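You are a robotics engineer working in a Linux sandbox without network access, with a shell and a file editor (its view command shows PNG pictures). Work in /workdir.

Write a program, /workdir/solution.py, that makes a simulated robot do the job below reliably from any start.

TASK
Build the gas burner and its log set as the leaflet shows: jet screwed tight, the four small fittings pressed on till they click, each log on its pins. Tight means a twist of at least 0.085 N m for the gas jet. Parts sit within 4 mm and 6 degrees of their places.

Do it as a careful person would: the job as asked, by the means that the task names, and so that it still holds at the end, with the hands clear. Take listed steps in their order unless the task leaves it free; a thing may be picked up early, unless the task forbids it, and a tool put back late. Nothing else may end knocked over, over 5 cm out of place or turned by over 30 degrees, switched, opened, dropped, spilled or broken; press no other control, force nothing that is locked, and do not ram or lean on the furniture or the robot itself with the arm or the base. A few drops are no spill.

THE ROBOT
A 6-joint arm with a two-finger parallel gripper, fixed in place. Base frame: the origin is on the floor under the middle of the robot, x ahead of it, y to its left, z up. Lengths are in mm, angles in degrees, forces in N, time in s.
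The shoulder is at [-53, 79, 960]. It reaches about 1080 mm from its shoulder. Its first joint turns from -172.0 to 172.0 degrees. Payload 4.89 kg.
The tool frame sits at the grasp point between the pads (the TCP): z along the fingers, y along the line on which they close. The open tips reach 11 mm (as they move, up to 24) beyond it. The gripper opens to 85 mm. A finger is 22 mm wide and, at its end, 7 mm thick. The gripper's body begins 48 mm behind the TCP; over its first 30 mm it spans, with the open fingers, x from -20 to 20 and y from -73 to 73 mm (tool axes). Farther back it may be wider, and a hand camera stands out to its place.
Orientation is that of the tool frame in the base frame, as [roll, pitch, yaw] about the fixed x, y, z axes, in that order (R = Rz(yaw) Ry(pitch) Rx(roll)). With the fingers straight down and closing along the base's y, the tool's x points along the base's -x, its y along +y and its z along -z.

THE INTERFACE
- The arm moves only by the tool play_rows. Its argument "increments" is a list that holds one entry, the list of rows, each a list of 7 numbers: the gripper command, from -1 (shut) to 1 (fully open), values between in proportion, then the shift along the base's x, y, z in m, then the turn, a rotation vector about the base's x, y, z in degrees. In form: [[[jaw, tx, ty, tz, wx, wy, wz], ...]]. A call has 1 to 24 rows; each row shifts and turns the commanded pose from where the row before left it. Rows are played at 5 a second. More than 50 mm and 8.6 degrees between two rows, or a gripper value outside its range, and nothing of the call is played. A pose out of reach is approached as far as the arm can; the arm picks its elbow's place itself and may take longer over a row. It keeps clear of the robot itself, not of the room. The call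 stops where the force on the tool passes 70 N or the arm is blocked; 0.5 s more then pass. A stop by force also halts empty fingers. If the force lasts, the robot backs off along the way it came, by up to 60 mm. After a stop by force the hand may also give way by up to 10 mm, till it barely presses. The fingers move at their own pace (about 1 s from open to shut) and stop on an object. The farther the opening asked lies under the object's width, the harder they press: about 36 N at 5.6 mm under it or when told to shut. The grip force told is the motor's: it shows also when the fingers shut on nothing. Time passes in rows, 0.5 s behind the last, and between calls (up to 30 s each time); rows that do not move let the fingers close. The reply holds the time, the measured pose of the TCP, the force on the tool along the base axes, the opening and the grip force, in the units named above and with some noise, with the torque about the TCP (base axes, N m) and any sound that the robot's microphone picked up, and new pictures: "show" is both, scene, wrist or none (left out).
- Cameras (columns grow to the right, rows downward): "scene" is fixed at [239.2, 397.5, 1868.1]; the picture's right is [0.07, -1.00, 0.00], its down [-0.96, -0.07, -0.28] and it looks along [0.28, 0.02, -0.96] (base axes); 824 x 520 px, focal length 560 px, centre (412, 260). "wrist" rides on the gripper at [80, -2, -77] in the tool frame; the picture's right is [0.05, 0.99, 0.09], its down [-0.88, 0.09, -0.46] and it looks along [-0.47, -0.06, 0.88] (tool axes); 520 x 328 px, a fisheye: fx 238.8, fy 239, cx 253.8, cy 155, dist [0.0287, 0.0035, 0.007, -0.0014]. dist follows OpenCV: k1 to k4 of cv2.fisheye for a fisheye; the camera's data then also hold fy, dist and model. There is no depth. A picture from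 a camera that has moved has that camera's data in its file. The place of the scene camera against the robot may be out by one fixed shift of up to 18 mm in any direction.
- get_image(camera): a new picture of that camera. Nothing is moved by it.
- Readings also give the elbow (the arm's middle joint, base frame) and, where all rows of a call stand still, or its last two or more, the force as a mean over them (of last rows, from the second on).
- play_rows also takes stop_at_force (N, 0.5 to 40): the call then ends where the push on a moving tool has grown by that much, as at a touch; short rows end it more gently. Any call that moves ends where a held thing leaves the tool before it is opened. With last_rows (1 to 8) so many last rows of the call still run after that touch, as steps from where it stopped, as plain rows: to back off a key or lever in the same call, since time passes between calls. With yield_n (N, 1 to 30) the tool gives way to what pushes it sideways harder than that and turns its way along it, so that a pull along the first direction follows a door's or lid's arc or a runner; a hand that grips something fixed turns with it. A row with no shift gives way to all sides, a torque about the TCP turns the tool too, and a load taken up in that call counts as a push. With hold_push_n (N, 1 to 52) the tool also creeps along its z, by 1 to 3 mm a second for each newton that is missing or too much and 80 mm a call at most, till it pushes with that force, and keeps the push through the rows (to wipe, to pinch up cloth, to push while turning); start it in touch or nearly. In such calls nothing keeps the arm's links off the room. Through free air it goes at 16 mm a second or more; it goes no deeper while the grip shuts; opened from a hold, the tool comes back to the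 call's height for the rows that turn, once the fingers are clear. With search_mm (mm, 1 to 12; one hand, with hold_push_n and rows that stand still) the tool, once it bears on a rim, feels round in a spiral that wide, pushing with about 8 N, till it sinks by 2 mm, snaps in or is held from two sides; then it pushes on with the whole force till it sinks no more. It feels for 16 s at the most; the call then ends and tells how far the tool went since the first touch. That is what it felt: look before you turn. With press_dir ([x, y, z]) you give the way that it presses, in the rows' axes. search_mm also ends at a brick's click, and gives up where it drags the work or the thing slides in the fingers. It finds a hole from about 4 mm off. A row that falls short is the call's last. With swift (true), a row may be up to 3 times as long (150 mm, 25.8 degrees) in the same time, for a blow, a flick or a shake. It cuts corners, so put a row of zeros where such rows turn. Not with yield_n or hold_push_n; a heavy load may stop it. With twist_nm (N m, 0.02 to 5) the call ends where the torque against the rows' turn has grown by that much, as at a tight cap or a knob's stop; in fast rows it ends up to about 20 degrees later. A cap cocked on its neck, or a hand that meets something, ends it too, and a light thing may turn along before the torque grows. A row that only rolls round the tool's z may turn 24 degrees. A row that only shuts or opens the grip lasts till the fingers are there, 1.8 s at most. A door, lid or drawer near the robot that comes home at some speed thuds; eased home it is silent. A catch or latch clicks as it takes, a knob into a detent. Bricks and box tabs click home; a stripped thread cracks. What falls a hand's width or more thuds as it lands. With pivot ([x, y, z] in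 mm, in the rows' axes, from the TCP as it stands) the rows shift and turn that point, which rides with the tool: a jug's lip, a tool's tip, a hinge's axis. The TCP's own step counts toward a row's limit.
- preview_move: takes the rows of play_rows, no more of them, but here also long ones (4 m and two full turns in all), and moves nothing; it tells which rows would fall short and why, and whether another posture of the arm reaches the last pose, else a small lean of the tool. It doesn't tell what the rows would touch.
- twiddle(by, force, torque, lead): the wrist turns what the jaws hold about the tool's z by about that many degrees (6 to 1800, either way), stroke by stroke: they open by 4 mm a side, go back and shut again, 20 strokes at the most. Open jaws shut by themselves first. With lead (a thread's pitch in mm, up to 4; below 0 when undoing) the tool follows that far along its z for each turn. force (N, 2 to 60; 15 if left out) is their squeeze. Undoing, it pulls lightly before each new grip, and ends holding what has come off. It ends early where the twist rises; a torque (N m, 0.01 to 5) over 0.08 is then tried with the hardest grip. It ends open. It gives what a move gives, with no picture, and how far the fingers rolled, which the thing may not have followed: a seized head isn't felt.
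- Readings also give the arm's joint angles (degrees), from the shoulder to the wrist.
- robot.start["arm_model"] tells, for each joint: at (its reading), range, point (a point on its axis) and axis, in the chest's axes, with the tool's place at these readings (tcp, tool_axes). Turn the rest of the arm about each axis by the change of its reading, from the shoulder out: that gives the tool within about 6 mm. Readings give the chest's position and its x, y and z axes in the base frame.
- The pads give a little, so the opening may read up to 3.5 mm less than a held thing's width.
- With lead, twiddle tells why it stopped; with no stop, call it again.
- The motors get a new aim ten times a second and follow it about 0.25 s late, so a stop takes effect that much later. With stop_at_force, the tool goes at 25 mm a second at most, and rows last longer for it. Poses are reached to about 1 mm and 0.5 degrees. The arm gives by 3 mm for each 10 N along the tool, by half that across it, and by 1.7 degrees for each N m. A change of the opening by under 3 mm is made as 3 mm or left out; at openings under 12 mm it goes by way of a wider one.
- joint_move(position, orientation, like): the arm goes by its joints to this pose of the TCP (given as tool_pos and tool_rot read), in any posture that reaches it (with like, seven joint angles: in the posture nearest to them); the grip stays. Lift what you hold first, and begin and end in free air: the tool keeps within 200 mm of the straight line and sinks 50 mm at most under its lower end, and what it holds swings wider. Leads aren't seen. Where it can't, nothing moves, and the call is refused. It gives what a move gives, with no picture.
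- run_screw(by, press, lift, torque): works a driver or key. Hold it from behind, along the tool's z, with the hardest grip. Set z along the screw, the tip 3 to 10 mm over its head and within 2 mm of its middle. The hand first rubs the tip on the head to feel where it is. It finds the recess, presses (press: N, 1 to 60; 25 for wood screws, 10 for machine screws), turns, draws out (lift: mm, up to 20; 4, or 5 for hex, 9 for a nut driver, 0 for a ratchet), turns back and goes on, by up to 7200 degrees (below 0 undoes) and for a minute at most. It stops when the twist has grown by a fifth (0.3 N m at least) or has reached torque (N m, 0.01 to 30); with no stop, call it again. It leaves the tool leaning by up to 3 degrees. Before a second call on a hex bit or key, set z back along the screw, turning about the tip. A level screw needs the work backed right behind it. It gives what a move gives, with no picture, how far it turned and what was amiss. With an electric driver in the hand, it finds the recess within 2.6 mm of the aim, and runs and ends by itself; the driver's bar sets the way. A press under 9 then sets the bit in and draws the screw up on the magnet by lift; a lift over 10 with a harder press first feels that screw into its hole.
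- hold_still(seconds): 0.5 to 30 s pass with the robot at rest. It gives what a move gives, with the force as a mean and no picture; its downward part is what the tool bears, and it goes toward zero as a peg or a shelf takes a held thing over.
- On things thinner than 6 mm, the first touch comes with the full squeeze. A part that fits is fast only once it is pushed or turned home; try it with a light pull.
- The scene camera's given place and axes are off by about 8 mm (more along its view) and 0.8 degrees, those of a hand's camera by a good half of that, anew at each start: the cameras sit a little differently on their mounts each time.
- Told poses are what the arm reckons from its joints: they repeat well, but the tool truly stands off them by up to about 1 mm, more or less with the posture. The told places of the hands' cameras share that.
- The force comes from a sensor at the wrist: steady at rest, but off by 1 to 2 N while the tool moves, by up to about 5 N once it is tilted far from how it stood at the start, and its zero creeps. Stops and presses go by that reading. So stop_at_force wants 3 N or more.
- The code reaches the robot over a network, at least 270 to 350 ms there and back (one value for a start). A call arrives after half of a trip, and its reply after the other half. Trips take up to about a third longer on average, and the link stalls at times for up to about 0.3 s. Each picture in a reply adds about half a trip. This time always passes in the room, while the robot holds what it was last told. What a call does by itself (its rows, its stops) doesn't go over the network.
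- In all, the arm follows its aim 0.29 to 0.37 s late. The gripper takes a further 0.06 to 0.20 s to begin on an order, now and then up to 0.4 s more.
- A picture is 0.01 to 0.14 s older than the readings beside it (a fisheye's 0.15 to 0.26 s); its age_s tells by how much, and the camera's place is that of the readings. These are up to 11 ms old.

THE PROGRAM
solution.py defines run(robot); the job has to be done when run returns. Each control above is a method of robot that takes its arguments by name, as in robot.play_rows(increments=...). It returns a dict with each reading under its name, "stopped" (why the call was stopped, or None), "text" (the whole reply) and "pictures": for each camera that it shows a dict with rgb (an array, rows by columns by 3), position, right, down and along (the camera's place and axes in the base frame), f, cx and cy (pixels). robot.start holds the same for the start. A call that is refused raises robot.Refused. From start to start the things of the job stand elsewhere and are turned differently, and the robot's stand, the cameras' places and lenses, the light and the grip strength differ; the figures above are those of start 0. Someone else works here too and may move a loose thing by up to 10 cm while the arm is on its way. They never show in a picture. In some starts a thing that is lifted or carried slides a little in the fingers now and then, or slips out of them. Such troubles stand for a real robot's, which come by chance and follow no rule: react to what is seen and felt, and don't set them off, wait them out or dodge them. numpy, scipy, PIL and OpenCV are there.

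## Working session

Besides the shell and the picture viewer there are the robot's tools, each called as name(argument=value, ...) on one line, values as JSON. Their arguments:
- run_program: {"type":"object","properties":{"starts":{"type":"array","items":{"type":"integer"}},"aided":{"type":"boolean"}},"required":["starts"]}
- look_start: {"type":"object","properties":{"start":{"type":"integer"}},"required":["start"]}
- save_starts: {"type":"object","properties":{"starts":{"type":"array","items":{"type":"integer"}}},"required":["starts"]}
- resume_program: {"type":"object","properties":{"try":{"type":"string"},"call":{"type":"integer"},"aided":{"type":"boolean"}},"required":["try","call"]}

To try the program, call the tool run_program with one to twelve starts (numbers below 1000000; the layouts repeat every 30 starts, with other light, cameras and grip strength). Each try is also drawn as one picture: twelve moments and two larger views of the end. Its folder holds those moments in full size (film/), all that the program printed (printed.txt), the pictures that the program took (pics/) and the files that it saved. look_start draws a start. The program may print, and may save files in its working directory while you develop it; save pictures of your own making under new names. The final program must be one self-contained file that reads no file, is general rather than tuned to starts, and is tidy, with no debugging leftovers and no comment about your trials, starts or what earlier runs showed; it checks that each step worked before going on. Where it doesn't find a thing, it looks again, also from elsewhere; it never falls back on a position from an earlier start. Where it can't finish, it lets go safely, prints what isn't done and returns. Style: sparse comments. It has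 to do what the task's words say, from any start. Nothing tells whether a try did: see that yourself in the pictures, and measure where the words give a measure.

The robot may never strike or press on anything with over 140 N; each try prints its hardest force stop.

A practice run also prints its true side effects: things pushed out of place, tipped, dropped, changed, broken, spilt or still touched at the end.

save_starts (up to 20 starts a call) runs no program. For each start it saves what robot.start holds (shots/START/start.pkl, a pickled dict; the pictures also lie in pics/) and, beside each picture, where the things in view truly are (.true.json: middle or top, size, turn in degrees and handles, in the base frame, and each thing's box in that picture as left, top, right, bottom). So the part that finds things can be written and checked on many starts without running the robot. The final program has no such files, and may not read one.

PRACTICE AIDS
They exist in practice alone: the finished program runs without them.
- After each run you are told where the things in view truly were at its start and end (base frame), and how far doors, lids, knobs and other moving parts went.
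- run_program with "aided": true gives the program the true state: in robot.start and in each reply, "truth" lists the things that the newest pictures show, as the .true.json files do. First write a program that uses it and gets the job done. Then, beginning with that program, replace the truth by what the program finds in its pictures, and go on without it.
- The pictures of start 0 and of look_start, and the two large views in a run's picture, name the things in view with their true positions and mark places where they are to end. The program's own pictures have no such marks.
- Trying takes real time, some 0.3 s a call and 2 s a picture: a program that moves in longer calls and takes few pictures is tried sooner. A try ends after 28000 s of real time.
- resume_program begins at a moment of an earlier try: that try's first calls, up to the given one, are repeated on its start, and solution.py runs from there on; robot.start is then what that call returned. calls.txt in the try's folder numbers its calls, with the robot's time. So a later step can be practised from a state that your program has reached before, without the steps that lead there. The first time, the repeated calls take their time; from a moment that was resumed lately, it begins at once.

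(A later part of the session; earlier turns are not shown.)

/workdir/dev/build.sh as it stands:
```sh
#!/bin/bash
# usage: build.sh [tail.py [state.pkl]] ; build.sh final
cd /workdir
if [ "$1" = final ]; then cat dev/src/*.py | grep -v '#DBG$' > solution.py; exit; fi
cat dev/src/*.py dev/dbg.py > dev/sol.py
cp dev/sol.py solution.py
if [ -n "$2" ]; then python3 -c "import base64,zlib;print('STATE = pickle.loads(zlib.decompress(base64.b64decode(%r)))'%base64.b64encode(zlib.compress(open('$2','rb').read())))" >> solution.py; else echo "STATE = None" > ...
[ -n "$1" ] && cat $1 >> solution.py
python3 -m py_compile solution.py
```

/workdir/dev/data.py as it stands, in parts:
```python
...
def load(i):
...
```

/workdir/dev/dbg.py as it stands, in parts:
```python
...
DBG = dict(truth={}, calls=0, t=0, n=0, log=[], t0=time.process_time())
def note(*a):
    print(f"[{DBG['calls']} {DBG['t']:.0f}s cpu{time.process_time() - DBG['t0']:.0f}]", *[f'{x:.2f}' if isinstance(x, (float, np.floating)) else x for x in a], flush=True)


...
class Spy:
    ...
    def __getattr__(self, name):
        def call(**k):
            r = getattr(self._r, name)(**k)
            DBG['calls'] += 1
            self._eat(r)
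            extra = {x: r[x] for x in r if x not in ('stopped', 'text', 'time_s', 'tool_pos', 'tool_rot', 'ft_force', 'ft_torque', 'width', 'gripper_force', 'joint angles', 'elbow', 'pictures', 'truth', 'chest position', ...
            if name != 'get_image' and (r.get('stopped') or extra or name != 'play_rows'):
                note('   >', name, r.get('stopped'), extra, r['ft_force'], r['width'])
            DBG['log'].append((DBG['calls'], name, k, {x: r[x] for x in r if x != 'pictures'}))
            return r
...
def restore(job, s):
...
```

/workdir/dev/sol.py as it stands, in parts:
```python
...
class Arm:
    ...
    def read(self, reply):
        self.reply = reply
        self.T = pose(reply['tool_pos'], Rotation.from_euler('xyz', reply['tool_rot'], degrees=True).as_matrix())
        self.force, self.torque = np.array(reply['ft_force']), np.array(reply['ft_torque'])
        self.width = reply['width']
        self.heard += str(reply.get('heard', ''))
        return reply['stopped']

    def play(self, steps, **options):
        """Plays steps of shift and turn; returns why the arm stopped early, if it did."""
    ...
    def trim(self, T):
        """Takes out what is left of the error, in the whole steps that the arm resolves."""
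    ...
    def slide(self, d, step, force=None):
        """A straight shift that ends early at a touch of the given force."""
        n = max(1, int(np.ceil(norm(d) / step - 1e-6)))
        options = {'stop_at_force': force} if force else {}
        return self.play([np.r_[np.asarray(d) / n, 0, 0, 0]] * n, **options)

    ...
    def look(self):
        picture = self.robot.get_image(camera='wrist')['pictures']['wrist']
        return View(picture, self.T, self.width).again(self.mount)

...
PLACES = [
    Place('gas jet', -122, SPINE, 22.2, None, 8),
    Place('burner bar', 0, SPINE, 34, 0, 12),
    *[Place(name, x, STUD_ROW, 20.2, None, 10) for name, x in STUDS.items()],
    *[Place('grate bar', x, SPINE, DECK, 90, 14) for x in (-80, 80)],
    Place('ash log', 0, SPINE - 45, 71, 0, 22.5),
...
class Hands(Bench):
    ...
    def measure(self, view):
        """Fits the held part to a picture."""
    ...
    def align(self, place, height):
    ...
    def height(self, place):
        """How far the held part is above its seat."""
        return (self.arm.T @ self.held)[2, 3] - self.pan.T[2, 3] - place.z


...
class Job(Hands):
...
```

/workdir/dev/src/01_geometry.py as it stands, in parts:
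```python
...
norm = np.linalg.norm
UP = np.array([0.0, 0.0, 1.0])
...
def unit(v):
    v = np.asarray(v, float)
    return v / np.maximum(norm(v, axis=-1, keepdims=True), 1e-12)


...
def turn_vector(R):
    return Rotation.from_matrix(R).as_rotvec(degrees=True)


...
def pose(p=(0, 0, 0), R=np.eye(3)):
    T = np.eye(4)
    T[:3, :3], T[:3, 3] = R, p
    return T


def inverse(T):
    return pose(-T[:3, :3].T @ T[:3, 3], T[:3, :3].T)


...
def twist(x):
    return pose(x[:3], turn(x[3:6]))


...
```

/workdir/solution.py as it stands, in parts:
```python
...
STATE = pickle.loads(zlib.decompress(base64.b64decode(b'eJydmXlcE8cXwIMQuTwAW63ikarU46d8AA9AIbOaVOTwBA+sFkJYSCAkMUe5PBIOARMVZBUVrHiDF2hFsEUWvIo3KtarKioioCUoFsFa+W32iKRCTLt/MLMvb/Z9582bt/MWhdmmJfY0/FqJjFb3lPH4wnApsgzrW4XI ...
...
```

resume_program(try="021_start0", call=208, aided=true)

```text
start 0: the program crashed; ended at 938 s after 222 calls; force stops 0; side effects: grate on the floor; picture: runs/024_start0/film.png
truly, at the start (base frame, mm): burner bar middle [358.0, 583.0, 753.0], turned 38.0 degrees; grate bar middle [644.0, 172.0, 777.0], turned -55.0 degrees; grate bar middle [684.0, 84.0, 777.0], turned 147.0 degrees; oak log middle [347.0, 880.0, 763.0], turned 57.0 degrees; ash log middle [300.0, 670.0, 763.0], turned -119.0 degrees; birch log middle [758.0, 82.0, 750.0], turned -135.0 degrees; charred log middle [733.0, 479.0, 750.0], turned 140.0 degrees; birch log middle [863.0, 312.0, 750.0], turned -46.0 degrees; gas jet middle [510.0, 183.0, 748.0], turned 144.0 degrees; pilot hood middle [882.0, 36.0, 747.0], turned 69.0 degrees; spark electrode middle [790.0, 294.0, 747.0], turned -168.0 degrees; flame sensor middle [486.0, 270.0, 745.0], turned -173.0 degrees; igniter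 button middle [564.0, 219.0, 749.0], turned -146.0 degrees; wooden rest middle [341.0, 561.0, 742.0], turned -49.0 degrees; burner pan middle [541.0, 431.0, 763.0], turned -52.0 degrees
truly, at the end (base frame, mm): burner bar middle [553.0, 444.0, 783.0], turned -52.0 degrees; grate bar middle [506.0, 505.0, 793.0], turned 128.0 degrees; grate bar middle [885.0, -180.0, 9.0], turned 135.0 degrees; oak log middle [347.0, 880.0, 763.0], turned 57.0 degrees; ash log middle [300.0, 670.0, 763.0], turned -119.0 degrees; birch log middle [805.0, 50.0, 750.0], turned -88.0 degrees; charred log middle [733.0, 479.0, 750.0], turned 140.0 degrees; birch log middle [863.0, 312.0, 750.0], turned -46.0 degrees; pilot hood middle [420.0, 445.0, 776.0], turned 132.0 degrees; spark electrode middle [529.0, 255.0, 746.0], turned -144.0 degrees; flame sensor middle [476.0, 374.0, 780.0], turned 56.0 degrees; igniter button middle [540.0, 291.0, 769.0], turned -100.0 degrees
, -3.0] 17.60
[421 921s cpu12]    > play_rows None {'out of reach, approached as far as the arm can': 'row 1 (row 1: joint 3 at its end (1 is at the shoulder); short by 8.0 mm and 0.0 degrees)'} [-0.1, -0.4, -3.3] 17.60
[422 922s cpu12]    > play_rows None {'out of reach, approached as far as the arm can': 'row 1 (row 1: joint 3 at its end (1 is at the shoulder); short by 8.0 mm and 0.0 degrees)'} [-0.1, -0.5, -3.2] 17.60
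[423 924s cpu12]    > play_rows None {'out of reach, approached as far as the arm can': 'row 1 (row 1: joint 3 at its end (1 is at the shoulder); short by 8.0 mm and 0.0 degrees)'} [-0.1, -0.1, -3.1] 17.60
[424 925s cpu12]    > play_rows None {'out of reach, approached as far as the arm can': 'row 1 (row 1: joint 3 at its end (1 is at the shoulder); short by 8.0 mm and 0.0 degrees)'} [-0.2, 0.1, -2.9] 17.60
[425 926s cpu12]    > play_rows None {'out of reach, approached as far as the arm can': 'row 1 (row 1: joint 3 at its end (1 is at the shoulder); short by 8.0 mm and 0.0 degrees)'} [-0.7, 0.1, -3.4] 17.60
[426 927s cpu12]    > play_rows None {'out of reach, approached as far as the arm can': 'row 1 (row 1: joint 3 at its end (1 is at the shoulder); short by 8.0 mm and 0.0 degrees)'} [-0.5, -0.2, -3.8] 17.60
[427 928s cpu12]    > play_rows None {'out of reach, approached as far as the arm can': 'row 1 (row 1: joint 3 at its end (1 is at the shoulder); short by 8.0 mm and 0.0 degrees)'} [-0.8, 0.4, -3.0] 17.60
[427 928s cpu12] aligned 1818.01 [-714.79 1050.77    9.92] [-0.96 -2.93  0.09]
[428 934s cpu12] lowered -2.05 [ 0.3 -0.4 -3.7] [ 0.06  0.05 -0.01]
[429 936s cpu12]    > play_rows None {'heard': 'thud'} [0.0, -0.2, -0.2] 27.20
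[430 938s cpu12]    > play_rows None {'out of reach, approached as far as the arm can': 'row 3 (row 3: joint 3 at its end (1 is at the shoulder); short by 10.0 mm and 0.0 degrees)'} [-0.8, -0.7, -0.2] 27.20
[430 938s cpu12] snapshot 
Traceback (most recent call last):
  File "solution.py", line 1502, in run
    job.mount(place)
    ~~~~~~~~~^^^^^^^
  File "solution.py", line 1412, in mount
    view = self.view_of(thing.middle(), 170 + 0.5 * thing.shape.radius)
  File "solution.py", line 1085, in view_of
    raise Trouble('no free place to look from')
<run_path>.Trouble: no free place to look from
```

```bash
cd /workdir; grep -v 'out of reach' runs/024_start0/printed.txt | cut -c1-180 | head -170
```

```text
[211 509s cpu0] spot pilot hood 1.31 off [ 0.   0.2 -0.2] yaw 69.0 tilt 89
[211 509s cpu1] plan pilot hood 5.46 [-18. 663. 766.   2.  51. -87.] [ 58. 488. 784.  -6. 140. -82.]
[215 520s cpu1] last look 1.00 [-0.17 -0.01  0.  ] off [-0.1  0.2 -0.2] yaw 69.0 tilt 89
[218 526s cpu1] gripped 16.60 [-0.5 -2.   2.7] [0.19 0.09 0.45]
[219 528s cpu1] lifted 16.60 [-1.4 -1.   2.1] [-0.11 -0.1  -0.14]
[222 538s cpu1] register [-0.39 -0.11 -0.49] [-0.   -0.    0.14] 0.90
[222 538s cpu1] measure [ 0.11  0.29 -0.09] [ 0.03 -0.03  0.23] 0.92
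[223 540s cpu1] aligned 5.79 [ 0.24 -0.34 -0.35] [0.24 0.1  0.08]
[224 540s cpu2] register [-0.05 -0.02  0.13] [-0.   -0.   -0.03] 0.90
[224 540s cpu2] measure [-0.01  0.11 -0.1 ] [ 0.02 -0.02  0.1 ] 0.96
[225 542s cpu2] aligned 0.60 [ 0.15 -0.31 -0.51] [-0.22  0.09 -0.04]
[226 544s cpu2] snapshot 
[227 544s cpu2] register [0.09 0.16 0.09] [-0.    0.    0.07] 0.91
[227 544s cpu2] measure [-0.12 -0.22 -0.2 ] [-0.02  0.11 -0.16] 0.97
[228 546s cpu2] aligned 0.51 [ 0.24 -0.29  0.51] [ 0.1   0.1  -0.12]
[229 549s cpu2]    > play_rows stopped in row 11: the force on the tool changed by as much as was asked; the commanded pose now lies on the row's line, as far along as the tool got
[229 549s cpu2] lowered 1.49 [ 1.1 -2.5  2.6] [0.39 0.15 0.19]
[236 565s cpu2]    > play_rows stopped in row 10: the force on the tool changed by as much as was asked; the commanded pose now lies on the row's line, as far along as the tool got
[236 565s cpu2] touched [ 0.11 -0.26  0.44] [ 0.3 -0.1  1.1]
[237 567s cpu2] pressing [-0.19  0.04  0.24] [ 0.5 -0.3  7.2]
[238 568s cpu2] pressing [0.01 0.24 0.04] [ 0.2 -0.3 13.9]
[239 570s cpu2]    > play_rows None {'heard': 'snap'} [0.2, -2.2, 18.7] 0.00
[239 570s cpu2] pressing [ 0.11 -0.16 -0.86] [ 0.2 -2.2 18.7]
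[242 574s cpu2] register [-0.01 -0.25 -0.16] [-0.   -0.   -0.09] 0.87
[242 574s cpu2] check pilot hood [-0.27  0.22  0.72] [-0.01 -0.02 -0.  ] 1.00 off [-0.   0.3  0.3] yaw 132.0 tilt 0
[242 574s cpu2] snapshot 
[244 580s cpu2] spot spark electrode 1.13 off [-0.9 -0.2 -0.4] yaw -168.0 tilt 90
[244 580s cpu3] plan spark electrode 5.91 [ 12. 541. 766.  40.  90.  -0.] [ 10. 345. 784.   2.  40.  93.]
[248 591s cpu3] last look 0.85 [-0.06  0.01  0.  ] off [-1.  -0.2 -0.4] yaw -168.0 tilt 90
[251 598s cpu3] gripped 16.60 [-1.2 -2.4  2.4] [-0.54 -0.06  0.36]
[252 599s cpu3] lifted 16.60 [-1.2 -2.5  2.6] [0.23 0.12 0.12]
[254 605s cpu3] register [ 0.16  0.09 -0.06] [-0.   -0.01  0.01] 0.89
[254 605s cpu3] measure [-0.01  0.13  0.21] [ 0.07 -0.62  0.25] 0.92
[255 607s cpu3] aligned 3.84 [ 0.22  0.38 -0.31] [-0.24  0.15  0.02]
[256 607s cpu3] register [ 0.11 -0.01 -0.1 ] [-0.   -0.    0.01] 0.90
[256 607s cpu4] measure [-0.33  0.37  0.12] [-0.02 -0.27  0.17] 0.95
[257 609s cpu4] aligned 0.75 [ 0.49  0.25 -0.44] [-0.02  0.29  0.  ]
[258 611s cpu4] snapshot 
[259 611s cpu4] register [-0.25 -0.09  0.37] [-0.   -0.   -0.03] 0.87
[259 611s cpu4] measure [-0.18 -0.28  0.15] [-0.03 -0.26 -0.21] 0.89
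[260 613s cpu4] aligned 1.06 [0.47 0.58 0.44] [-0.26  0.07 -0.  ]
[261 615s cpu4]    > play_rows stopped in row 6: the force on the tool changed by as much as was asked; the commanded pose now lies on the row's line, as far along as the tool got 
[261 615s cpu4] lowered 7.67 [-0.6 -1.3  1.8] [-0.14 -0.1  -0.1 ]
[263 617s cpu4] register [ 0.03 -0.   -0.13] [-0.   -0.   -0.03] 0.88
[263 617s cpu4] measure [ 0.11 -0.1   0.18] [ 0.02 -0.41  0.01] 0.89
[264 619s cpu4] aligned 0.77 [0.25 0.34 0.39] [-0.16  0.04  0.  ]
[265 621s cpu4]    > play_rows stopped in row 6: the force on the tool changed by as much as was asked; the commanded pose now lies on the row's line, as far along as the tool got 
[265 621s cpu4] lowered 7.65 [-0.3 -0.6  1.9] [-0.22 -0.06 -0.06]
[267 622s cpu4] register [ 0.05 -0.01  0.16] [-0.   -0.   -0.02] 0.89
[267 622s cpu4] measure [0.01 0.02 0.16] [-0.03 -0.6  -0.04] 0.90
[269 626s cpu4] aligned 0.72 [0.01 0.57 0.16] [-0.25 -0.02  0.1 ]
[270 628s cpu4]    > play_rows stopped in row 6: the force on the tool changed by as much as was asked; the commanded pose now lies on the row's line, as far along as the tool got 
[270 628s cpu4] lowered 7.28 [-0.4 -1.1  1.9] [-0.18 -0.08 -0.09]
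[272 629s cpu4] register [-0.02  0.19 -0.25] [-0.   -0.    0.02] 0.90
[272 629s cpu4] measure [0.11 0.1  0.12] [ 0.04 -0.22  0.12] 0.97
[273 631s cpu4] aligned 0.60 [0.27 0.39 0.21] [ 0.02  0.08 -0.08]
[274 634s cpu4]    > play_rows stopped in row 11: the force on the tool changed by as much as was asked; the commanded pose now lies on the row's line, as far along as the tool got
[274 634s cpu4] lowered 0.51 [-1.3 -1.1  3.2] [-0.21 -0.16 -0.17]
[281 651s cpu4]    > play_rows stopped in row 10: the force on the tool changed by as much as was asked; the commanded pose now lies on the row's line, as far along as the tool got
[281 651s cpu4] touched [-0.05  0.69  1.94] [ 0.1 -0.6  1.2]
[282 653s cpu4] pressing [-0.15  0.89  1.74] [-0.5 -0.9  6.8]
[283 654s cpu4] pressing [0.25 1.09 1.44] [-0.8 -1.3 14.3]
[284 656s cpu4] pressing [0.65 0.99 1.34] [-1.1 -0.4 18.3]
[285 658s cpu4]    > play_rows None {'heard': 'snap'} [-4.2, -4.0, 26.9] 1.90
[285 658s cpu4] pressing [0.05 0.59 0.74] [-4.2 -4.  26.9]
[286 660s cpu4]    > play_rows None {'heard': 'pop'} [0.0, 0.0, -0.2] 1.90
[288 663s cpu4] register [-0.04 -0.08  0.12] [-0.   -0.    0.05] 0.72
[288 663s cpu4] check spark electrode [2.13 0.08 0.37] [-0.34  0.01 -0.01] 0.53 off [-14.4   9.9 -45.6] yaw -81.0 tilt 20
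[288 663s cpu4] snapshot 
[290 667s cpu5] spot flame sensor 0.82 off [-0.7 -0.   0. ] yaw -173.0 tilt 101
[290 667s cpu5] plan flame sensor 7.24 [ 23. 257. 765.  45. 102.  12.] [  3. 354. 783.  -7.  35.  82.]
[293 676s cpu5] last look 0.27 [-0.35  3.26  0.  ] off [  1.9 -14.8   0. ] yaw 104.0 tilt 100
[295 682s cpu5] spot flame sensor 1.03 off [-0.3 -0.3  0. ] yaw 104.0 tilt 100
[295 682s cpu7] fetch flame sensor (np.float64(9.284855341600695), array([ 15., 466., 769., -15.,  83., -13.]), array([732.11, -68.91, 749.21]))
[298 688s cpu7] last look 0.99 [-0.14 -0.04 -0.  ] off [-0.4 -0.4  0. ] yaw 104.0 tilt 100
[302 696s cpu7] gripped 16.60 [ 0.8 -0.1 -0.3] [-0.16  0.02 -0.44]
[303 697s cpu7] lifted 16.60 [ 0.6  0.5 -1.1] [-0.07  0.14  0.05]
[306 706s cpu7] measure [ 0.22  0.13 -0.14] [-0.01  0.52 -0.15] 1.00
[309 711s cpu7]    > play_rows stopped in row 6: the force on the tool changed by as much as was asked; the commanded pose now lies on the row's line, as far along as the tool got 
[309 711s cpu7] put 0.15 [1.2 0.1 0.1]
[313 717s cpu7] spot flame sensor 1.26 off [0.2 0.3 0. ] yaw -166.0 tilt 100
[313 717s cpu7] plan flame sensor 7.24 [ -28.  705.  765.  -39.   64. -152.] [  3. 354. 783.  -7.  35.  82.]
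[316 725s cpu7] last look 1.00 [-0.15 -0.09 -0.01] off [0.1 0.2 0. ] yaw -166.0 tilt 100
[318 730s cpu7] gripped 16.60 [ 0.6 -0.3  1.3] [-0.27 -0.19  0.55]
[319 732s cpu7] lifted 16.60 [-0.2 -0.4  0.8] [-0.1  -0.09 -0.04]
[322 743s cpu8] register [ 0.23 -0.25  0.12] [-0.   -0.   -0.03] 0.82
[322 743s cpu8] measure [ 0.13  0.07 -0.27] [-0.07  0.39 -0.15] 0.90
[324 747s cpu8] aligned 4.89 [ 0.14 -0.27 -0.54] [-0.19 -0.13 -0.1 ]
[325 747s cpu8] register [-0.35  0.21  0.01] [-0. -0.  0.] 0.80
[325 747s cpu8] measure [ 0.37 -0.2  -0.21] [-0.09 -0.03 -0.34] 0.79
[326 749s cpu8] aligned 0.59 [ 0.44 -0.47 -0.12] [-0.14  0.07  0.03]
[328 752s cpu8] snapshot 
[329 752s cpu8] register [ 0.29 -0.12 -0.11] [-0.01 -0.   -0.01] 0.72
[329 752s cpu8] measure [ 0.15  0.28 -0.26] [0.01 0.49 0.17] 0.77
[330 754s cpu8] aligned 0.65 [-0.11  0.37  0.49] [-0.28  0.21 -0.1 ]
[331 757s cpu8]    > play_rows stopped in row 11: the force on the tool changed by as much as was asked; the commanded pose now lies on the row's line, as far along as the tool got
[331 757s cpu8] lowered 1.73 [ 0.1 -0.9  1.9] [-0.13 -0.06  0.  ]
[337 773s cpu8]    > play_rows stopped in row 10: the force on the tool changed by as much as was asked; the commanded pose now lies on the row's line, as far along as the tool got
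[337 773s cpu8] touched [ 0.31 -0.3   0.26] [-0.3 -0.4  1.3]
[338 774s cpu8] pressing [0.81 0.   0.06] [-0.7 -0.7  7. ]
[339 776s cpu8] pressing [ 0.51 -0.1  -0.24] [-0.4 -0.7 13.7]
[340 777s cpu8] pressing [ 1.61  0.2  -0.44] [ 0.4 -0.4 20. ]
[341 779s cpu8]    > play_rows None {'heard': 'snap'} [-3.7, -2.4, 24.6] 0.00
[341 779s cpu8] pressing [-0.09 -0.6  -1.14] [-3.7 -2.4 24.6]
[344 784s cpu8] register [-0.25  0.12  0.14] [-0.   -0.    0.02] 0.72
[344 784s cpu8] check flame sensor [1.13 0.77 0.14] [ 0.02 -0.31  0.02] 0.74 off [-0.8  0.3  0.6] yaw 56.0 tilt 0
[344 784s cpu8] snapshot 
[346 788s cpu9] spot grate bar 1.10 off [-0.3 -0.3  0. ] yaw -55.0 tilt 0
[346 788s cpu9] plan grate bar 1.21 [  4. 493. 806.  -0.  90. 148.] [ 37. 560. 822.  -0.  90.  -1.]
[349 796s cpu9] last look 0.74 [-0.1  -0.2   0.01] off [-0.4 -0.5  0. ] yaw -55.0 tilt 0
[354 805s cpu9] gripped 17.90 [-0.9 -0.2  0.4] [-0.17 -0.22  0.42]
[355 806s cpu9] lifted 17.90 [-0.8 -0.1 -3.5] [ 0.02 -0.09 -0.01]
[358 815s cpu9] register [ 0.45  0.13 -0.37] [0.   0.   0.02] 0.81
[358 815s cpu9] measure [ 0.51 -0.09  2.42] [ 0.41 -0.45  0.25] 0.60
[360 818s cpu9] aligned 2.02 [ 0.21 -0.09  0.45] [-0.11 -0.29  0.19]
[361 818s cpu9] register [-0.11  0.07  0.2 ] [ 0. -0. -0.] 0.81
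[361 818s cpu9] measure [-0.12  0.09  0.28] [ 0.15 -0.06  0.06] 0.65
[363 822s cpu9] aligned 0.29 [ 0.58  0.22 -0.23] [-0.21  0.07  0.13]
[364 824s cpu9] snapshot 
[365 824s cpu9] register [-0.11  0.09 -0.15] [0.   0.   0.03] 0.79
[365 824s cpu9] measure [0.13 0.2  1.31] [ 0.1   0.56 -0.03] 0.63
[368 828s cpu9] aligned 1.74 [0.71 0.36 0.11] [ 0.24 -0.01  0.03]
[369 828s cpu9] register [-0.14 -0.22 -0.03] [ 0.   -0.   -0.04] 0.80
[369 828s cpu10] measure [ 0.26 -0.1   0.41] [-0.04  0.02 -0.05] 0.64
[370 830s cpu10] aligned 0.80 [-0.3   0.4  -0.45] [0.25 0.03 0.12]
[371 832s cpu10]    > play_rows stopped in row 5: the force on the tool changed by as much as was asked; the commanded pose now lies on the row's line, as far along as the tool got
[371 832s cpu10] lowered 14.26 [-0.1 -0.4 -2.2] [ 0.09 -0.06  0.01]
[373 834s cpu10] register [ 0.17 -0.17 -0.06] [ 0. -0. -0.] 0.80
[373 834s cpu10] measure [-0.23 -0.16  0.09] [-0.   -0.17 -0.03] 0.63
[374 836s cpu10] aligned 0.55 [0.08 0.47 0.37] [-0.14 -0.11  0.25]
[375 840s cpu10]    > play_rows stopped in row 14: the force on the tool changed by as much as was asked; the commanded pose now lies on the row's line, as far along as the tool go
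[375 840s cpu10] lowered 0.94 [ 0.3 -0.5 -2.5] [0.06 0.06 0.02]
[379 846s cpu10] register [-0.01 -0.07 -0.05] [ 0.    0.   -0.05] 0.73
[379 846s cpu10] check grate bar [-0.17 -0.05  0.69] [-0.66  0.01  0.33] 0.60 off [-0.9  0.3 -0.6] yaw 128.0 tilt 0
[379 846s cpu10] snapshot 
[381 852s cpu10] spot grate bar 1.03 off [ 0. -0.  0.] yaw 147.0 tilt 0
[381 852s cpu10] plan grate bar 1.42 [ -5. 515. 806.   0.  90. -61.] [ 23. 549. 821.  -0.  90. -15.]
[384 857s cpu10] last look 0.75 [-0.    0.2   0.01] off [0.  0.2 0. ] yaw 147.0 tilt 0
[386 862s cpu10] gripped 17.90 [-1.3  0.1  0. ] [-0.23  0.01  0.02]
[387 864s cpu10] lifted 17.90 [-0.6 -0.9 -3.5] [ 0.13 -0.06 -0.01]
[389 869s cpu10] register [ 0.54 -0.42  1.12] [ 0.   -0.    0.06] 0.70
[389 869s cpu11] measure [-0.05  0.03 -0.94] [-0.43 -0.19 -0.07] 0.66
[390 871s cpu11] aligned 2.06 [ 0.49 -0.09  0.19] [0.07 0.18 0.11]
[391 871s cpu11] register [ 1.12 -2.02  0.77] [ 0.   -0.    0.37] 0.66
[391 871s cpu11] measure [0.17 0.16 0.38] [-0.09 -0.05  0.02] 0.68
[392 873s cpu11] aligned 4.07 [ 0.32 -0.37  0.18] [ 0.25  0.27 -0.27]
[393 873s cpu11] register [-0.6   0.21  0.04] [-0.    0.    0.03] 0.40
[393 873s cpu11] measure [ 0.05 -0.02 -0.33] [0.08 0.04 0.01] 0.67
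[395 877s cpu11] aligned 7.21 [ 0.36 -0.09 -0.08] [0.17 0.25 0.18]
[398 881s cpu11] snapshot 
[399 881s cpu11] register [ 0.03 -0.06 -0.01] [-0.   -0.    0.01] 0.20
[399 881s cpu11] measure [ 0.08 -0.16 -0.08] [-0.36 -0.05 -0.1 ] 0.57
[402 887s cpu11] aligned 26.58 [-0.2   1.26 -0.47] [-0.01 -0.08  0.28]
[403 887s cpu11] register [0. 0. 0.] [-0.  0.  0.] 0.00
[403 887s cpu11] measure [-0.4   0.35 -0.56] [-0.4  -0.22  0.08] 0.58
[406 894s cpu12] aligned 123.63 [-0.39 -0.24  2.32] [-0.01 -0.24  0.1 ]
[407 894s cpu12] register [0. 0. 0.] [ 0. -0. -0.] 0.00
[407 894s cpu12] measure [-0.1  -0.14 -1.48] [0.22 0.18 0.09] 0.63
[427 928s cpu12] aligned 1818.01 [-714.79 1050.77    9.92] [-0.96 -2.93  0.09]
[428 934s cpu12] lowered -2.05 [ 0.3 -0.4 -3.7] [ 0.06  0.05 -0.01]
[429 936s cpu12]    > play_rows None {'heard': 'thud'} [0.0, -0.2, -0.2] 27.20
[430 938s cpu12] snapshot 
Traceback (most recent call last):
  File "solution.py", line 1502, in run
    job.mount(place)
    ~~~~~~~~~^^^^^^^
```

```bash
cd /workdir; python3 - <<'E'
import pickle
L=pickle.load(open('runs/024_start0/log.pkl','rb'))
for n,name,k,r in L:
    if (257<=n<=262 or 274<=n<=287) and name=='play_rows': print(n,round(k['increments'][0][0][0],3),len(k['increments'][0]),r['tool_pos'],r['tool_rot'],r['width'],r['gripper_force'],r['ft_force'],r['ft_torque'])
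E
python3 - <<'E'
import cv2,numpy as np
d='/workdir/runs/024_start0/'
ims=[cv2.imread(d+f) for f in ['d0256_align.jpg','d0267_align.jpg','d0361_align.jpg','d0379_check.jpg']]
ims=[i[150:656,200:900] for i in ims]
cv2.imwrite('/workdir/dev/v.png',np.vstack([np.hstack(ims[:2]),np.hstack(ims[2:])]))
E
```

```text
257 -1.0 2 [450.5, 390.5, 818.0] [179.9, -50.9, 97.8] 16.6 35.4 [-0.3, -1.2, 1.7] [-0.15, -0.07, -0.04]
258 -1.0 4 [450.5, 390.8, 793.2] [179.9, -50.9, 97.8] 16.6 35.4 [-0.4, -0.6, 1.8] [-0.19, -0.08, -0.07]
260 -1.0 2 [450.5, 390.8, 794.4] [179.9, -50.9, 97.8] 16.6 36.0 [-0.8, -0.9, 1.8] [-0.17, -0.12, -0.12]
261 -1.0 11 [450.6, 390.7, 788.7] [179.8, -50.9, 97.8] 16.6 36.1 [-0.6, -1.3, 1.8] [-0.14, -0.1, -0.1]
262 -1.0 2 [450.4, 390.6, 794.2] [179.8, -50.9, 97.8] 16.6 35.8 [-0.8, -0.4, 1.9] [-0.23, -0.12, -0.13]
274 -1.0 11 [450.3, 390.2, 780.9] [179.7, -52.4, 97.9] 16.6 35.8 [-1.3, -1.1, 3.2] [-0.21, -0.16, -0.17]
275 -0.369 3 [450.3, 390.2, 780.9] [179.7, -52.4, 97.9] 26.9 0.1 [-1.1, -0.8, 2.1] [-0.21, -0.15, -0.16]
276 -0.369 5 [454.9, 358.7, 805.2] [179.7, -52.4, 97.9] 26.9 0.1 [-0.8, -1.1, 1.9] [-0.17, -0.11, -0.13]
277 -0.882 3 [454.8, 358.8, 805.2] [179.7, -52.4, 97.9] 6.1 0.0 [-0.8, -1.0, 2.0] [-0.19, -0.11, -0.13]
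278 -0.882 21 [447.2, 410.5, 836.6] [-179.8, 0.1, 98.3] 6.1 0.1 [0.0, 0.1, 0.6] [-0.02, 0.02, 0.0]
279 -0.882 3 [447.3, 410.5, 826.8] [179.7, 0.2, 97.8] 6.1 0.0 [-0.2, -0.5, 0.5] [0.05, -0.01, 0.01]
280 -0.882 2 [447.4, 410.4, 826.8] [-179.8, 0.1, 97.8] 6.1 0.0 [0.4, -0.5, 0.0] [0.05, 0.09, 0.01]
281 -0.882 10 [447.6, 410.7, 813.2] [-179.8, 0.1, 97.8] 6.1 0.5 [0.1, -0.6, 1.2] [0.06, 0.05, 0.0]
282 -0.882 3 [447.5, 410.9, 813.0] [-179.9, 0.1, 97.8] 5.8 0.2 [-0.5, -0.9, 6.8] [0.0, 0.01, 0.01]
283 -0.882 3 [447.9, 411.1, 812.7] [-179.6, 0.0, 97.8] 5.8 0.4 [-0.8, -1.3, 14.3] [0.01, 0.04, 0.0]
284 -0.882 3 [448.3, 411.0, 812.6] [-179.7, -0.1, 97.8] 5.8 0.3 [-1.1, -0.4, 18.3] [-0.02, 0.04, 0.0]
285 -0.882 3 [447.7, 410.6, 812.0] [-180.0, -0.2, 97.8] 1.9 26.8 [-4.2, -4.0, 26.9] [-0.05, 0.11, -0.01]
286 -0.882 7 [447.4, 410.9, 837.4] [-179.7, -0.1, 97.8] 1.9 27.4 [0.0, 0.0, -0.2] [-0.01, 0.02, -0.02]
287 -0.882 6 [463.4, 388.9, 856.0] [-179.7, -19.9, 97.8] 1.9 27.3 [-0.6, -0.2, 0.7] [-0.05, -0.07, -0.05]
```

View /workdir/dev/v.png

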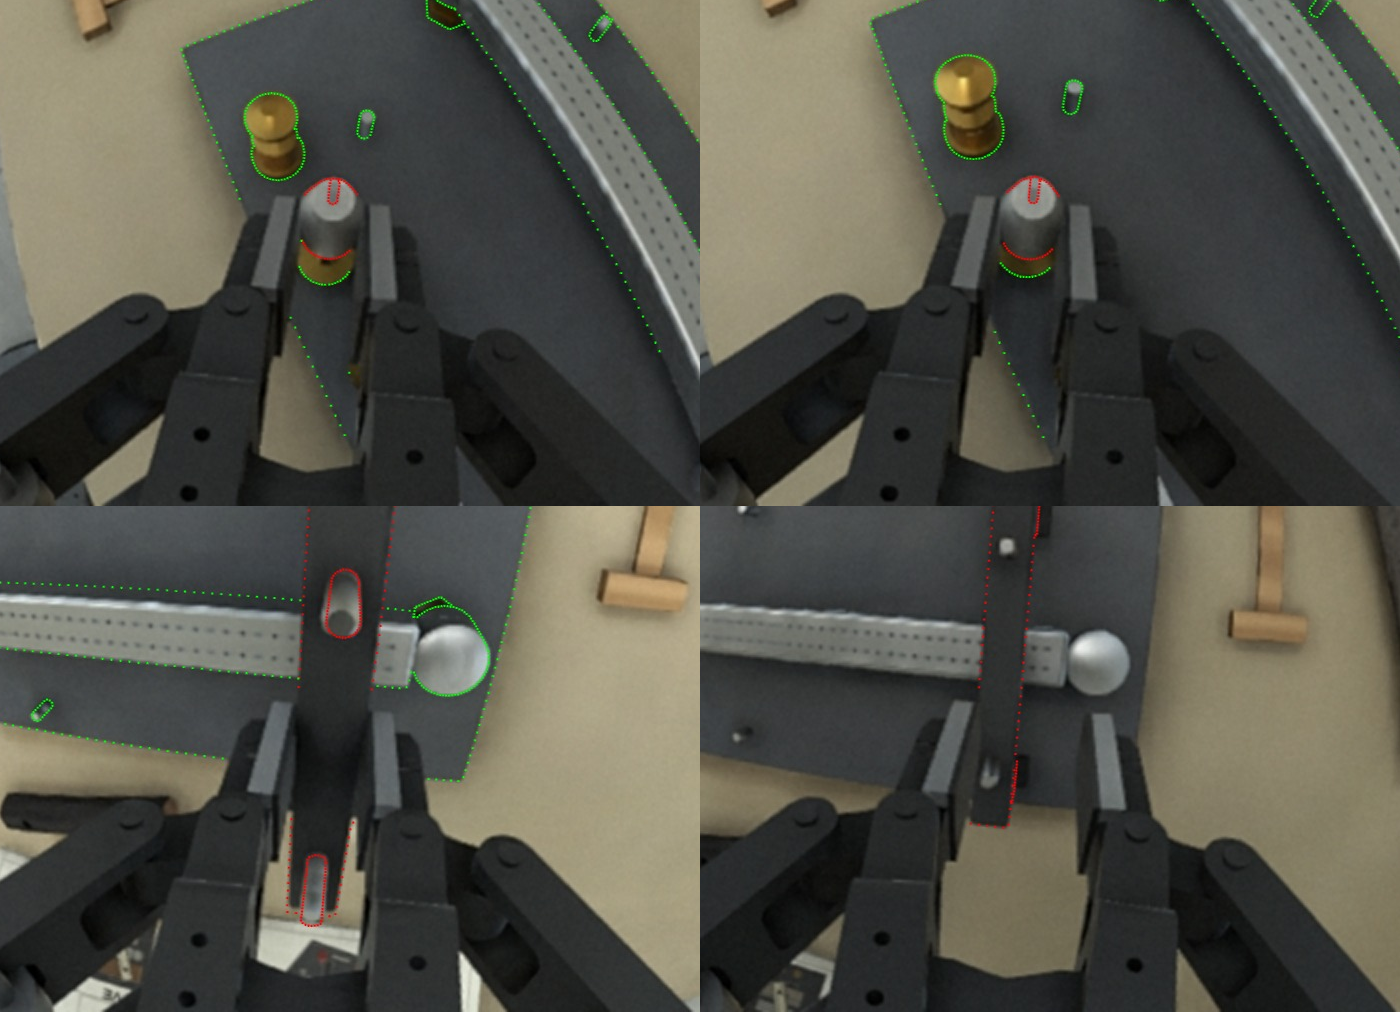

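```bash
cd /workdir; python3 - <<'E'
import pickle
L=pickle.load(open('runs/024_start0/log.pkl','rb'))
for n,name,k,r in L:
    if (349<=n<=380 or 386<=n<=392):
        t=[(x['centre'],x['yaw'],x['tilt']) for x in r.get('truth',[]) if x['name']=='grate bar']
        print(n,name,r.get('tool_pos'),r.get('tool_rot'),r.get('width'),r.get('ft_force'),t if name=='get_image' else '')
print([x for x in L[-60][3].get('truth',[])][:3])
E
```

```text
349 get_image None None None None [([644.0, 172.0, 777.0], -55.0, 0), ([684.0, 84.0, 777.0], 147.0, 0)]
350 play_rows [643.7, 172.1, 841.3] [179.9, 0.2, 35.3] 32.0 [0.2, -0.6, 0.5] 
351 play_rows [643.7, 172.2, 840.5] [179.9, 0.2, 35.3] 32.0 [0.0, -0.6, 0.8] 
352 play_rows [643.8, 171.2, 840.1] [179.9, 0.2, 35.3] 32.0 [0.3, -0.4, 0.9] 
353 play_rows [643.5, 171.3, 805.9] [179.9, 0.2, 35.3] 32.0 [0.0, -0.4, 0.4] 
354 play_rows [643.4, 171.3, 806.1] [179.9, 0.2, 35.3] 17.9 [-0.9, -0.2, 0.4] 
355 play_rows [643.4, 170.7, 831.0] [179.9, 0.2, 35.3] 17.9 [-0.8, -0.1, -3.5] 
356 play_rows [541.7, 456.4, 895.9] [179.9, 0.3, -171.3] 17.9 [-0.7, -0.2, -3.2] 
357 play_rows [505.3, 505.6, 864.2] [179.7, 0.4, -142.2] 17.9 [-0.3, -0.5, -3.6] 
358 get_image None None None None [([505.0, 506.0, 831.0], 128.0, 0), ([684.0, 84.0, 777.0], 147.0, 0)]
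359 play_rows [506.4, 505.6, 865.2] [179.9, -0.3, -141.7] 17.9 [0.1, 0.2, -3.6] 
360 play_rows [506.5, 505.7, 866.4] [179.9, -0.3, -141.7] 17.9 [0.2, -0.2, -3.5] 
361 get_image None None None None [([506.0, 505.0, 833.0], 128.0, 0), ([684.0, 84.0, 777.0], 147.0, 0)]
362 play_rows [506.6, 505.7, 867.3] [179.6, -0.7, -141.7] 17.9 [-0.2, 0.3, -3.3] 
363 play_rows [506.8, 505.9, 866.2] [179.6, -0.7, -141.7] 17.9 [-0.1, -0.3, -3.6] 
364 play_rows [506.7, 505.8, 841.0] [179.6, -0.7, -141.7] 17.9 [0.4, -0.1, -2.7] 
365 get_image None None None None [([506.0, 506.0, 807.0], 128.0, 1), ([684.0, 84.0, 777.0], 147.0, 0)]
366 play_rows [506.6, 506.1, 842.9] [179.9, -0.3, -141.7] 17.9 [0.3, -0.3, -3.5] 
367 play_rows [506.7, 504.6, 842.4] [179.2, 0.2, -141.7] 17.9 [0.0, -0.1, -3.3] 
368 play_rows [506.8, 505.8, 842.7] [179.2, 0.2, -141.8] 17.9 [-0.3, 0.0, -3.5] 
369 get_image None None None None [([506.0, 506.0, 809.0], 128.0, 1), ([684.0, 84.0, 777.0], 147.0, 0)]
370 play_rows [505.8, 505.9, 842.5] [179.2, 0.2, -141.8] 17.9 [-0.3, -0.2, -3.4] 
371 play_rows [505.9, 505.8, 840.3] [179.2, 0.3, -141.8] 17.9 [-0.1, -0.4, -2.2] 
372 play_rows [505.8, 505.7, 842.5] [179.2, 0.2, -141.8] 17.9 [0.1, -0.1, -2.7] 
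373 get_image None None None None [([506.0, 506.0, 809.0], 128.0, 1), ([684.0, 84.0, 777.0], 147.0, 0)]
374 play_rows [506.1, 505.9, 843.3] [179.6, -0.1, -141.7] 17.9 [-0.1, 0.2, -3.4] 
375 play_rows [505.6, 505.3, 827.0] [179.6, -0.1, -141.8] 17.9 [0.3, -0.5, -2.5] 
376 play_rows [505.7, 505.3, 826.9] [179.6, -0.1, -141.8] 27.5 [0.3, -0.6, 0.3] 
377 play_rows [505.4, 505.1, 866.7] [179.6, -0.1, -141.8] 27.5 [-0.2, -0.1, -0.1] 
378 play_rows [511.2, 528.2, 902.4] [179.9, -20.0, -141.7] 27.5 [1.1, 0.6, -1.5] 
379 get_image None None None None [([506.0, 505.0, 793.0], 128.0, 0), ([684.0, 84.0, 777.0], 147.0, 0)]
380 play_rows [691.1, 107.5, 877.3] [-179.9, -19.9, -141.8] 27.5 [1.1, 1.0, -1.4] 
386 play_rows [683.8, 84.2, 805.7] [-179.9, -0.2, -123.1] 17.9 [-1.3, 0.1, 0.0] 
387 play_rows [684.5, 84.1, 830.2] [-179.9, -0.2, -123.1] 17.9 [-0.6, -0.9, -3.5] 
388 play_rows [602.7, 378.2, 863.9] [179.8, 0.0, -142.1] 17.9 [-0.4, -0.5, -2.7] 
389 get_image None None None None [([506.0, 505.0, 793.0], 128.0, 0), ([603.0, 378.0, 836.0], 128.0, 0)]
390 play_rows [604.8, 377.3, 863.1] [-179.7, -0.3, -142.1] 17.9 [-0.5, 0.5, -3.5] 
391 get_image None None None None [([506.0, 505.0, 793.0], 128.0, 0), ([605.0, 377.0, 835.0], 128.0, 0)]
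392 play_rows [607.3, 373.5, 863.0] [-179.8, -0.3, -142.1] 17.9 [-0.2, -0.3, -3.3] 
[{'name': 'burner bar', 'centre': [553.0, 444.0, 783.0], 'size': [268.0, 29.0, 22.0], 'yaw': -52.0, 'tilt': 0, 'foot_top_z': [772.0, 794.0]}, {'name': 'grate bar', 'centre': [506.0, 506.0, 807.0], 'size': [32.0, 154.0, 78.0], 'yaw': 128.0, 'tilt': 1, 'foot_top_z': [767.0, 847.0]}, {'name': 'grate bar', 'centre': [684.0, 84.0, 777.0], 'size': [32.0, 154.0, 78.0], 'yaw': 147.0, 'tilt': 0, 'foot_top_z': [738.0, 816.0]}]
```

```bash
cd /workdir; python3 - <<'E'
import pickle,numpy as np
from scipy.spatial.transform import Rotation as Ro
L=pickle.load(open('runs/024_start0/log.pkl','rb'))
for n,name,k,r in L:
    if 'tool_pos' in r: last=r
    for nm,a,b in (('spark electrode',248,275),('pilot hood',215,230),('flame sensor',316,331)):
      if a<=n<=b and name=='get_image':
        t=[x for x in r.get('truth',[]) if x['name']==nm]
        R=Ro.from_euler('xyz',last['tool_rot'],degrees=True).as_matrix()
        print(n,last['tool_pos'],last['tool_rot'],[(x['centre'],x['yaw'],x['tilt'],((np.array(x['centre'])-last['tool_pos'])@R).round(1)) for x in t])
E
```

```text
215 [872.8, 12.4, 793.6] [179.7, 38.9, -110.7] [([882.0, 36.0, 747.0], 69.0, 89, array([ 9.6, -0.5, 52.2]))]
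222 [404.6, 458.0, 823.3] [179.8, -49.8, -37.0] [([420.0, 447.0, 820.0], 134.0, 3, array([ 9.7, -0.5, 16.6]))]
224 [404.8, 457.0, 817.2] [179.9, -49.8, -37.0] [([420.0, 446.0, 814.0], 134.0, 3, array([ 9.7, -0.4, 16.4]))]
227 [405.0, 456.9, 793.1] [179.3, -50.1, -36.5] [([420.0, 446.0, 790.0], 134.0, 2, array([ 9.5, -0.4, 16.2]))]
248 [765.2, 288.6, 793.1] [-179.8, 39.7, -167.6] [([790.0, 294.0, 747.0], -168.0, 90, array([ 9.9,  0.1, 51.7]))]
254 [450.8, 390.6, 822.1] [-180.0, -49.9, 97.7] [([448.0, 410.0, 820.0], -83.0, 0, array([11. , -0.2, 16.3]))]
256 [450.5, 390.6, 818.0] [179.9, -50.4, 97.8] [([448.0, 410.0, 816.0], -83.0, 1, array([10.9,  0.1, 16.3]))]
259 [450.5, 390.8, 793.2] [179.9, -50.9, 97.8] [([448.0, 410.0, 792.0], -83.0, 1, array([11.3,  0.1, 15.8]))]
263 [450.4, 390.6, 794.2] [179.8, -50.9, 97.8] [([448.0, 410.0, 792.0], -83.0, 1, array([10.6,  0.2, 16.6]))]
267 [450.4, 390.6, 793.9] [179.8, -51.4, 97.8] [([448.0, 410.0, 792.0], -83.0, 1, array([10.7,  0.2, 16.5]))]
272 [450.3, 390.4, 793.7] [179.8, -51.9, 97.9] [([448.0, 410.0, 793.0], -83.0, 1, array([11.6,  0.4, 16. ]))]
316 [752.6, -114.0, 788.9] [179.8, 45.9, -65.9] [([741.0, -89.0, 745.0], -166.0, 100, array([12.3,  0.2, 50.3]))]
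322 [478.4, 354.3, 821.6] [-179.9, -54.9, 98.0] [([476.0, 375.0, 823.0], 55.0, 1, array([13.1,  0.5, 16.2]))]
325 [478.4, 353.5, 816.2] [-179.9, -54.4, 97.9] [([476.0, 374.0, 818.0], 55.0, 0, array([13.5,  0.5, 15.7]))]
329 [478.0, 354.2, 791.7] [-179.0, -54.5, 97.3] [([475.0, 375.0, 793.0], 55.0, 0, array([13.3, -0. , 16.4]))]
```

```bash
cd /workdir; python3 - <<'E'
p='dev/src/01_geometry.py'; s=open(p).read()
s=s.replace("    return pose(-T[:3, :3].T @ T[:3, 3], T[:3, :3].T)","    return np.linalg.inv(T)")
open(p,'w').write(s)
E
cat > dev/e1.py <<'E'
def trial(job, place, T0, off, how):
    arm = job.arm
    arm.trim(T0 @ twist([0,0,0,0,0,off[2]]) + np.pad(np.array([[off[0]],[off[1]]]), ((0,2),(3,0))))
    arm.play([np.zeros(6)] * 3)
    f0, t0, p0, s0 = arm.force.copy(), arm.torque.copy(), arm.T.copy(), DBG['t']
    if how == 'yield':
        arm.play([(0, 0, -1.5, 0, 0, 0)] * int((job.height(place) + 3) / 1.5), stop_at_force=8, yield_n=2)
    else:
        arm.slide(-(job.height(place) + 3) * UP, 1.5, 4)
        note('  touch', job.height(place))
        if job.height(place) > 2.5:
            if how == 'search':
                arm.play([np.zeros(6)] * 3, hold_push_n=6, search_mm=3, press_dir=[0, 0, -1])
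            else:
                for k in range(10):
                    f = arm.force - f0
                    step = np.r_[np.round(unit(f[:2])) * (norm(f[:2]) > 1.2), -1.5 * (f[2] < 5)]
                    if not step.any() or job.height(place) < 2.5: break
                    arm.play([np.r_[step, 0, 0, 0]] + [np.zeros(6)] * 2)
                    note('    ', step, job.height(place), arm.force - f0, arm.torque - t0)
    note(how, off, 'h', job.height(place), 'moved', arm.T[:2, 3] - p0[:2, 3], turn_vector(arm.T[:3, :3] @ p0[:3, :3].T), 'f', arm.force - f0, 'dt', DBG['t'] - s0)
    arm.slide((place.entry + 5 - job.height(place)) * UP, 3)
    arm.trim(T0)


def run(robot):
    job = Job(Spy(robot)); arm = job.arm
    restore(job, STATE)
    for t in job.things:
        U, _, V = np.linalg.svd(t.T[:3, :3]); t.T[:3, :3] = U @ V
    U, _, V = np.linalg.svd(job.held[:3, :3]); job.held[:3, :3] = U @ V
    place = [p for p in PLACES if p.name == job.load.name][0]
    job.align(place, place.entry + 3)
    T0 = arm.T.copy()
    for off in ((0, 0, 0), (1, 0, 0), (-1, 1, 0), (0, -2, 0), (-2, -1, 0)) + (((0, 0, 1), (1, 0, -1)) if place.yaw is not None else ()):
        for how in ('hint', 'yield', 'search'):
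            trial(job, place, T0, off, how)
        job.measure(arm.look())
E
dev/build.sh dev/e1.py runs/024_start0/s0258.pkl; sed -n '258p' runs/024_start0/calls.txt; sed -i "s/note('   >', name, r.get('stopped'), extra/note('   >', name, (r.get('stopped') or '')[:150].replace('the force on the tool changed by as much as was asked; the commanded pose now lies on the row', 'TOUCH').split(\"'s line\")[0], extra/" dev/dbg.py; dev/build.sh dev/e1.py runs/024_start0/s0258.pkl
```

```text
258 611.1 s play_rows
```

resume_program(try="024_start0", call=258, aided=true)

```text
start 0: the program ran to its end; ended at 813 s after 105 calls; force stops 0; side effects: burner electrode is still touched; picture: runs/025_start0/film.png
truly, at the start (base frame, mm): burner bar middle [358.0, 583.0, 753.0], turned 38.0 degrees; grate bar middle [644.0, 172.0, 777.0], turned -55.0 degrees; grate bar middle [684.0, 84.0, 777.0], turned 147.0 degrees; oak log middle [347.0, 880.0, 763.0], turned 57.0 degrees; ash log middle [300.0, 670.0, 763.0], turned -119.0 degrees; birch log middle [758.0, 82.0, 750.0], turned -135.0 degrees; charred log middle [733.0, 479.0, 750.0], turned 140.0 degrees; birch log middle [863.0, 312.0, 750.0], turned -46.0 degrees; gas jet middle [510.0, 183.0, 748.0], turned 144.0 degrees; pilot hood middle [882.0, 36.0, 747.0], turned 69.0 degrees; spark electrode middle [790.0, 294.0, 747.0], turned -168.0 degrees; flame sensor middle [486.0, 270.0, 745.0], turned -173.0 degrees; igniter button middle [564.0, 219.0, 749.0], turned -146.0 degrees; wooden rest middle [341.0, 561.0, 742.0], turned -49.0 degrees; burner pan middle [541.0, 431.0, 763.0], turned -52.0 degrees
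truly, at the end (base frame, mm): burner bar middle [553.0, 444.0, 783.0], turned -52.0 degrees; grate bar middle [644.0, 172.0, 777.0], turned -55.0 degrees; grate bar middle [684.0, 84.0, 777.0], turned 147.0 degrees; oak log middle [347.0, 880.0, 763.0], turned 57.0 degrees; ash log middle [300.0, 670.0, 763.0], turned -119.0 degrees; birch log middle [758.0, 82.0, 750.0], turned -135.0 degrees; charred log middle [733.0, 479.0, 750.0], turned 140.0 degrees; birch log middle [863.0, 312.0, 750.0], turned -46.0 degrees; gas jet middle [479.0, 538.0, 770.0], turned 76.0 degrees; pilot hood middle [420.0, 445.0, 776.0], turned 143.0 degrees; spark electrode middle [448.0, 410.0, 794.0], turned -85.0 degrees; igniter button middle [540.0, 291.0, 769.0], turned -100.0 degrees; burner pan middle [541.0, 431.0, 763.0], turned -52.0 degrees; wooden rest middle [341.0, 561.0, 742.0], turned -49.0 degrees
 TOUCH {'stopped in row 11': "the force on the tool changed by as much as was asked; the commanded pose now lies on the row's line, as far along as the tool got"} [-0.5, -0.6, 3.7] 16.60
[333 760s cpu0] yield (0, -2, 0) h -0.02 moved [0.6 0.8] [ 0.41 -0.07  0.05] f [0.3 0.2 2.2] dt 3.40
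[338 770s cpu0]    > play_rows stopped in row 12: TOUCH {'stopped in row 12': "the force on the tool changed by as much as was asked; the commanded pose now lies on the row's line, as far along as the tool got"} [-0.4, -0.6, 2.4] 16.60
[338 770s cpu0]   touch -0.05
[338 770s cpu0] search (0, -2, 0) h -0.05 moved [0.  0.2] [0. 0. 0.] f [0.  0.9 0.7] dt 3.40
[342 774s cpu1] measure [-0.61 -0.08 -0.33] [0.13 2.04 0.27] 0.74
[345 780s cpu1]    > play_rows stopped in row 8: TOUCH {'stopped in row 8': "the force on the tool changed by as much as was asked; the commanded pose now lies on the row's line, as far along as the tool got"} [-0.1, -1.0, 1.9] 16.60
[345 780s cpu1]   touch 7.38
[346 782s cpu1]      [ 0.  -0.  -1.5] 7.55 [2.2 0.1 3. ] [ 0.04 -0.04 -0.05]
[347 784s cpu1]      [ 1.   0.  -1.5] 4.18 [ 0.5  0.2 -0.3] [ 0.01 -0.02 -0.04]
[348 785s cpu1]      [ 0.   0.  -1.5] 2.58 [ 0.2 -0.3  0. ] [ 0.03  0.01 -0.02]
[349 787s cpu1]      [ 0.  -0.  -1.5] 1.48 [ 0.6 -0.6  0.2] [0.01 0.04 0.03]
[349 787s cpu1] hint (-2, -1, 0) h 1.48 moved [ 1.2 -0.3] [0. 0. 0.] f [ 0.6 -0.6  0.2] dt 8.80
[354 795s cpu1]    > play_rows stopped in row 7: TOUCH {'stopped in row 7': "the force on the tool changed by as much as was asked; the commanded pose now lies on the row's line, as far along as the tool got"} [-0.8, -1.0, 2.0] 16.60
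[354 795s cpu1] yield (-2, -1, 0) h 8.18 moved [0.1 0.1] [0. 0. 0.] f [-0.1 -0.2  0.8] dt 2.20
[359 804s cpu1]    > play_rows stopped in row 7: TOUCH {'stopped in row 7': "the force on the tool changed by as much as was asked; the commanded pose now lies on the row's line, as far along as the tool got"} [-0.5, -1.2, 1.9] 16.60
[359 804s cpu1]   touch 8.48
[360 808s cpu1]    > play_rows stopped in row 3: it sank and bears again, or is held from two sides; the commanded pose is now the measured one {'the tool went since the first touch': [1.2, -1.3, -8.9], 'stopped in row 3': 'it sank and bears again, or is held from two sides; the commanded pose is now the measured one'} [-0.5, -0.6, 4.0] 16.60
[360 808s cpu1] search (-2, -1, 0) h -0.20 moved [ 1.4 -1.3] [ 1.22 -0.08 -0.51] f [-0.2  0.7  2.4] dt 7.10
[363 812s cpu1] measure [ 0.34 -0.2   0.25] [ 0.04 -0.03 -0.05] 0.83
```

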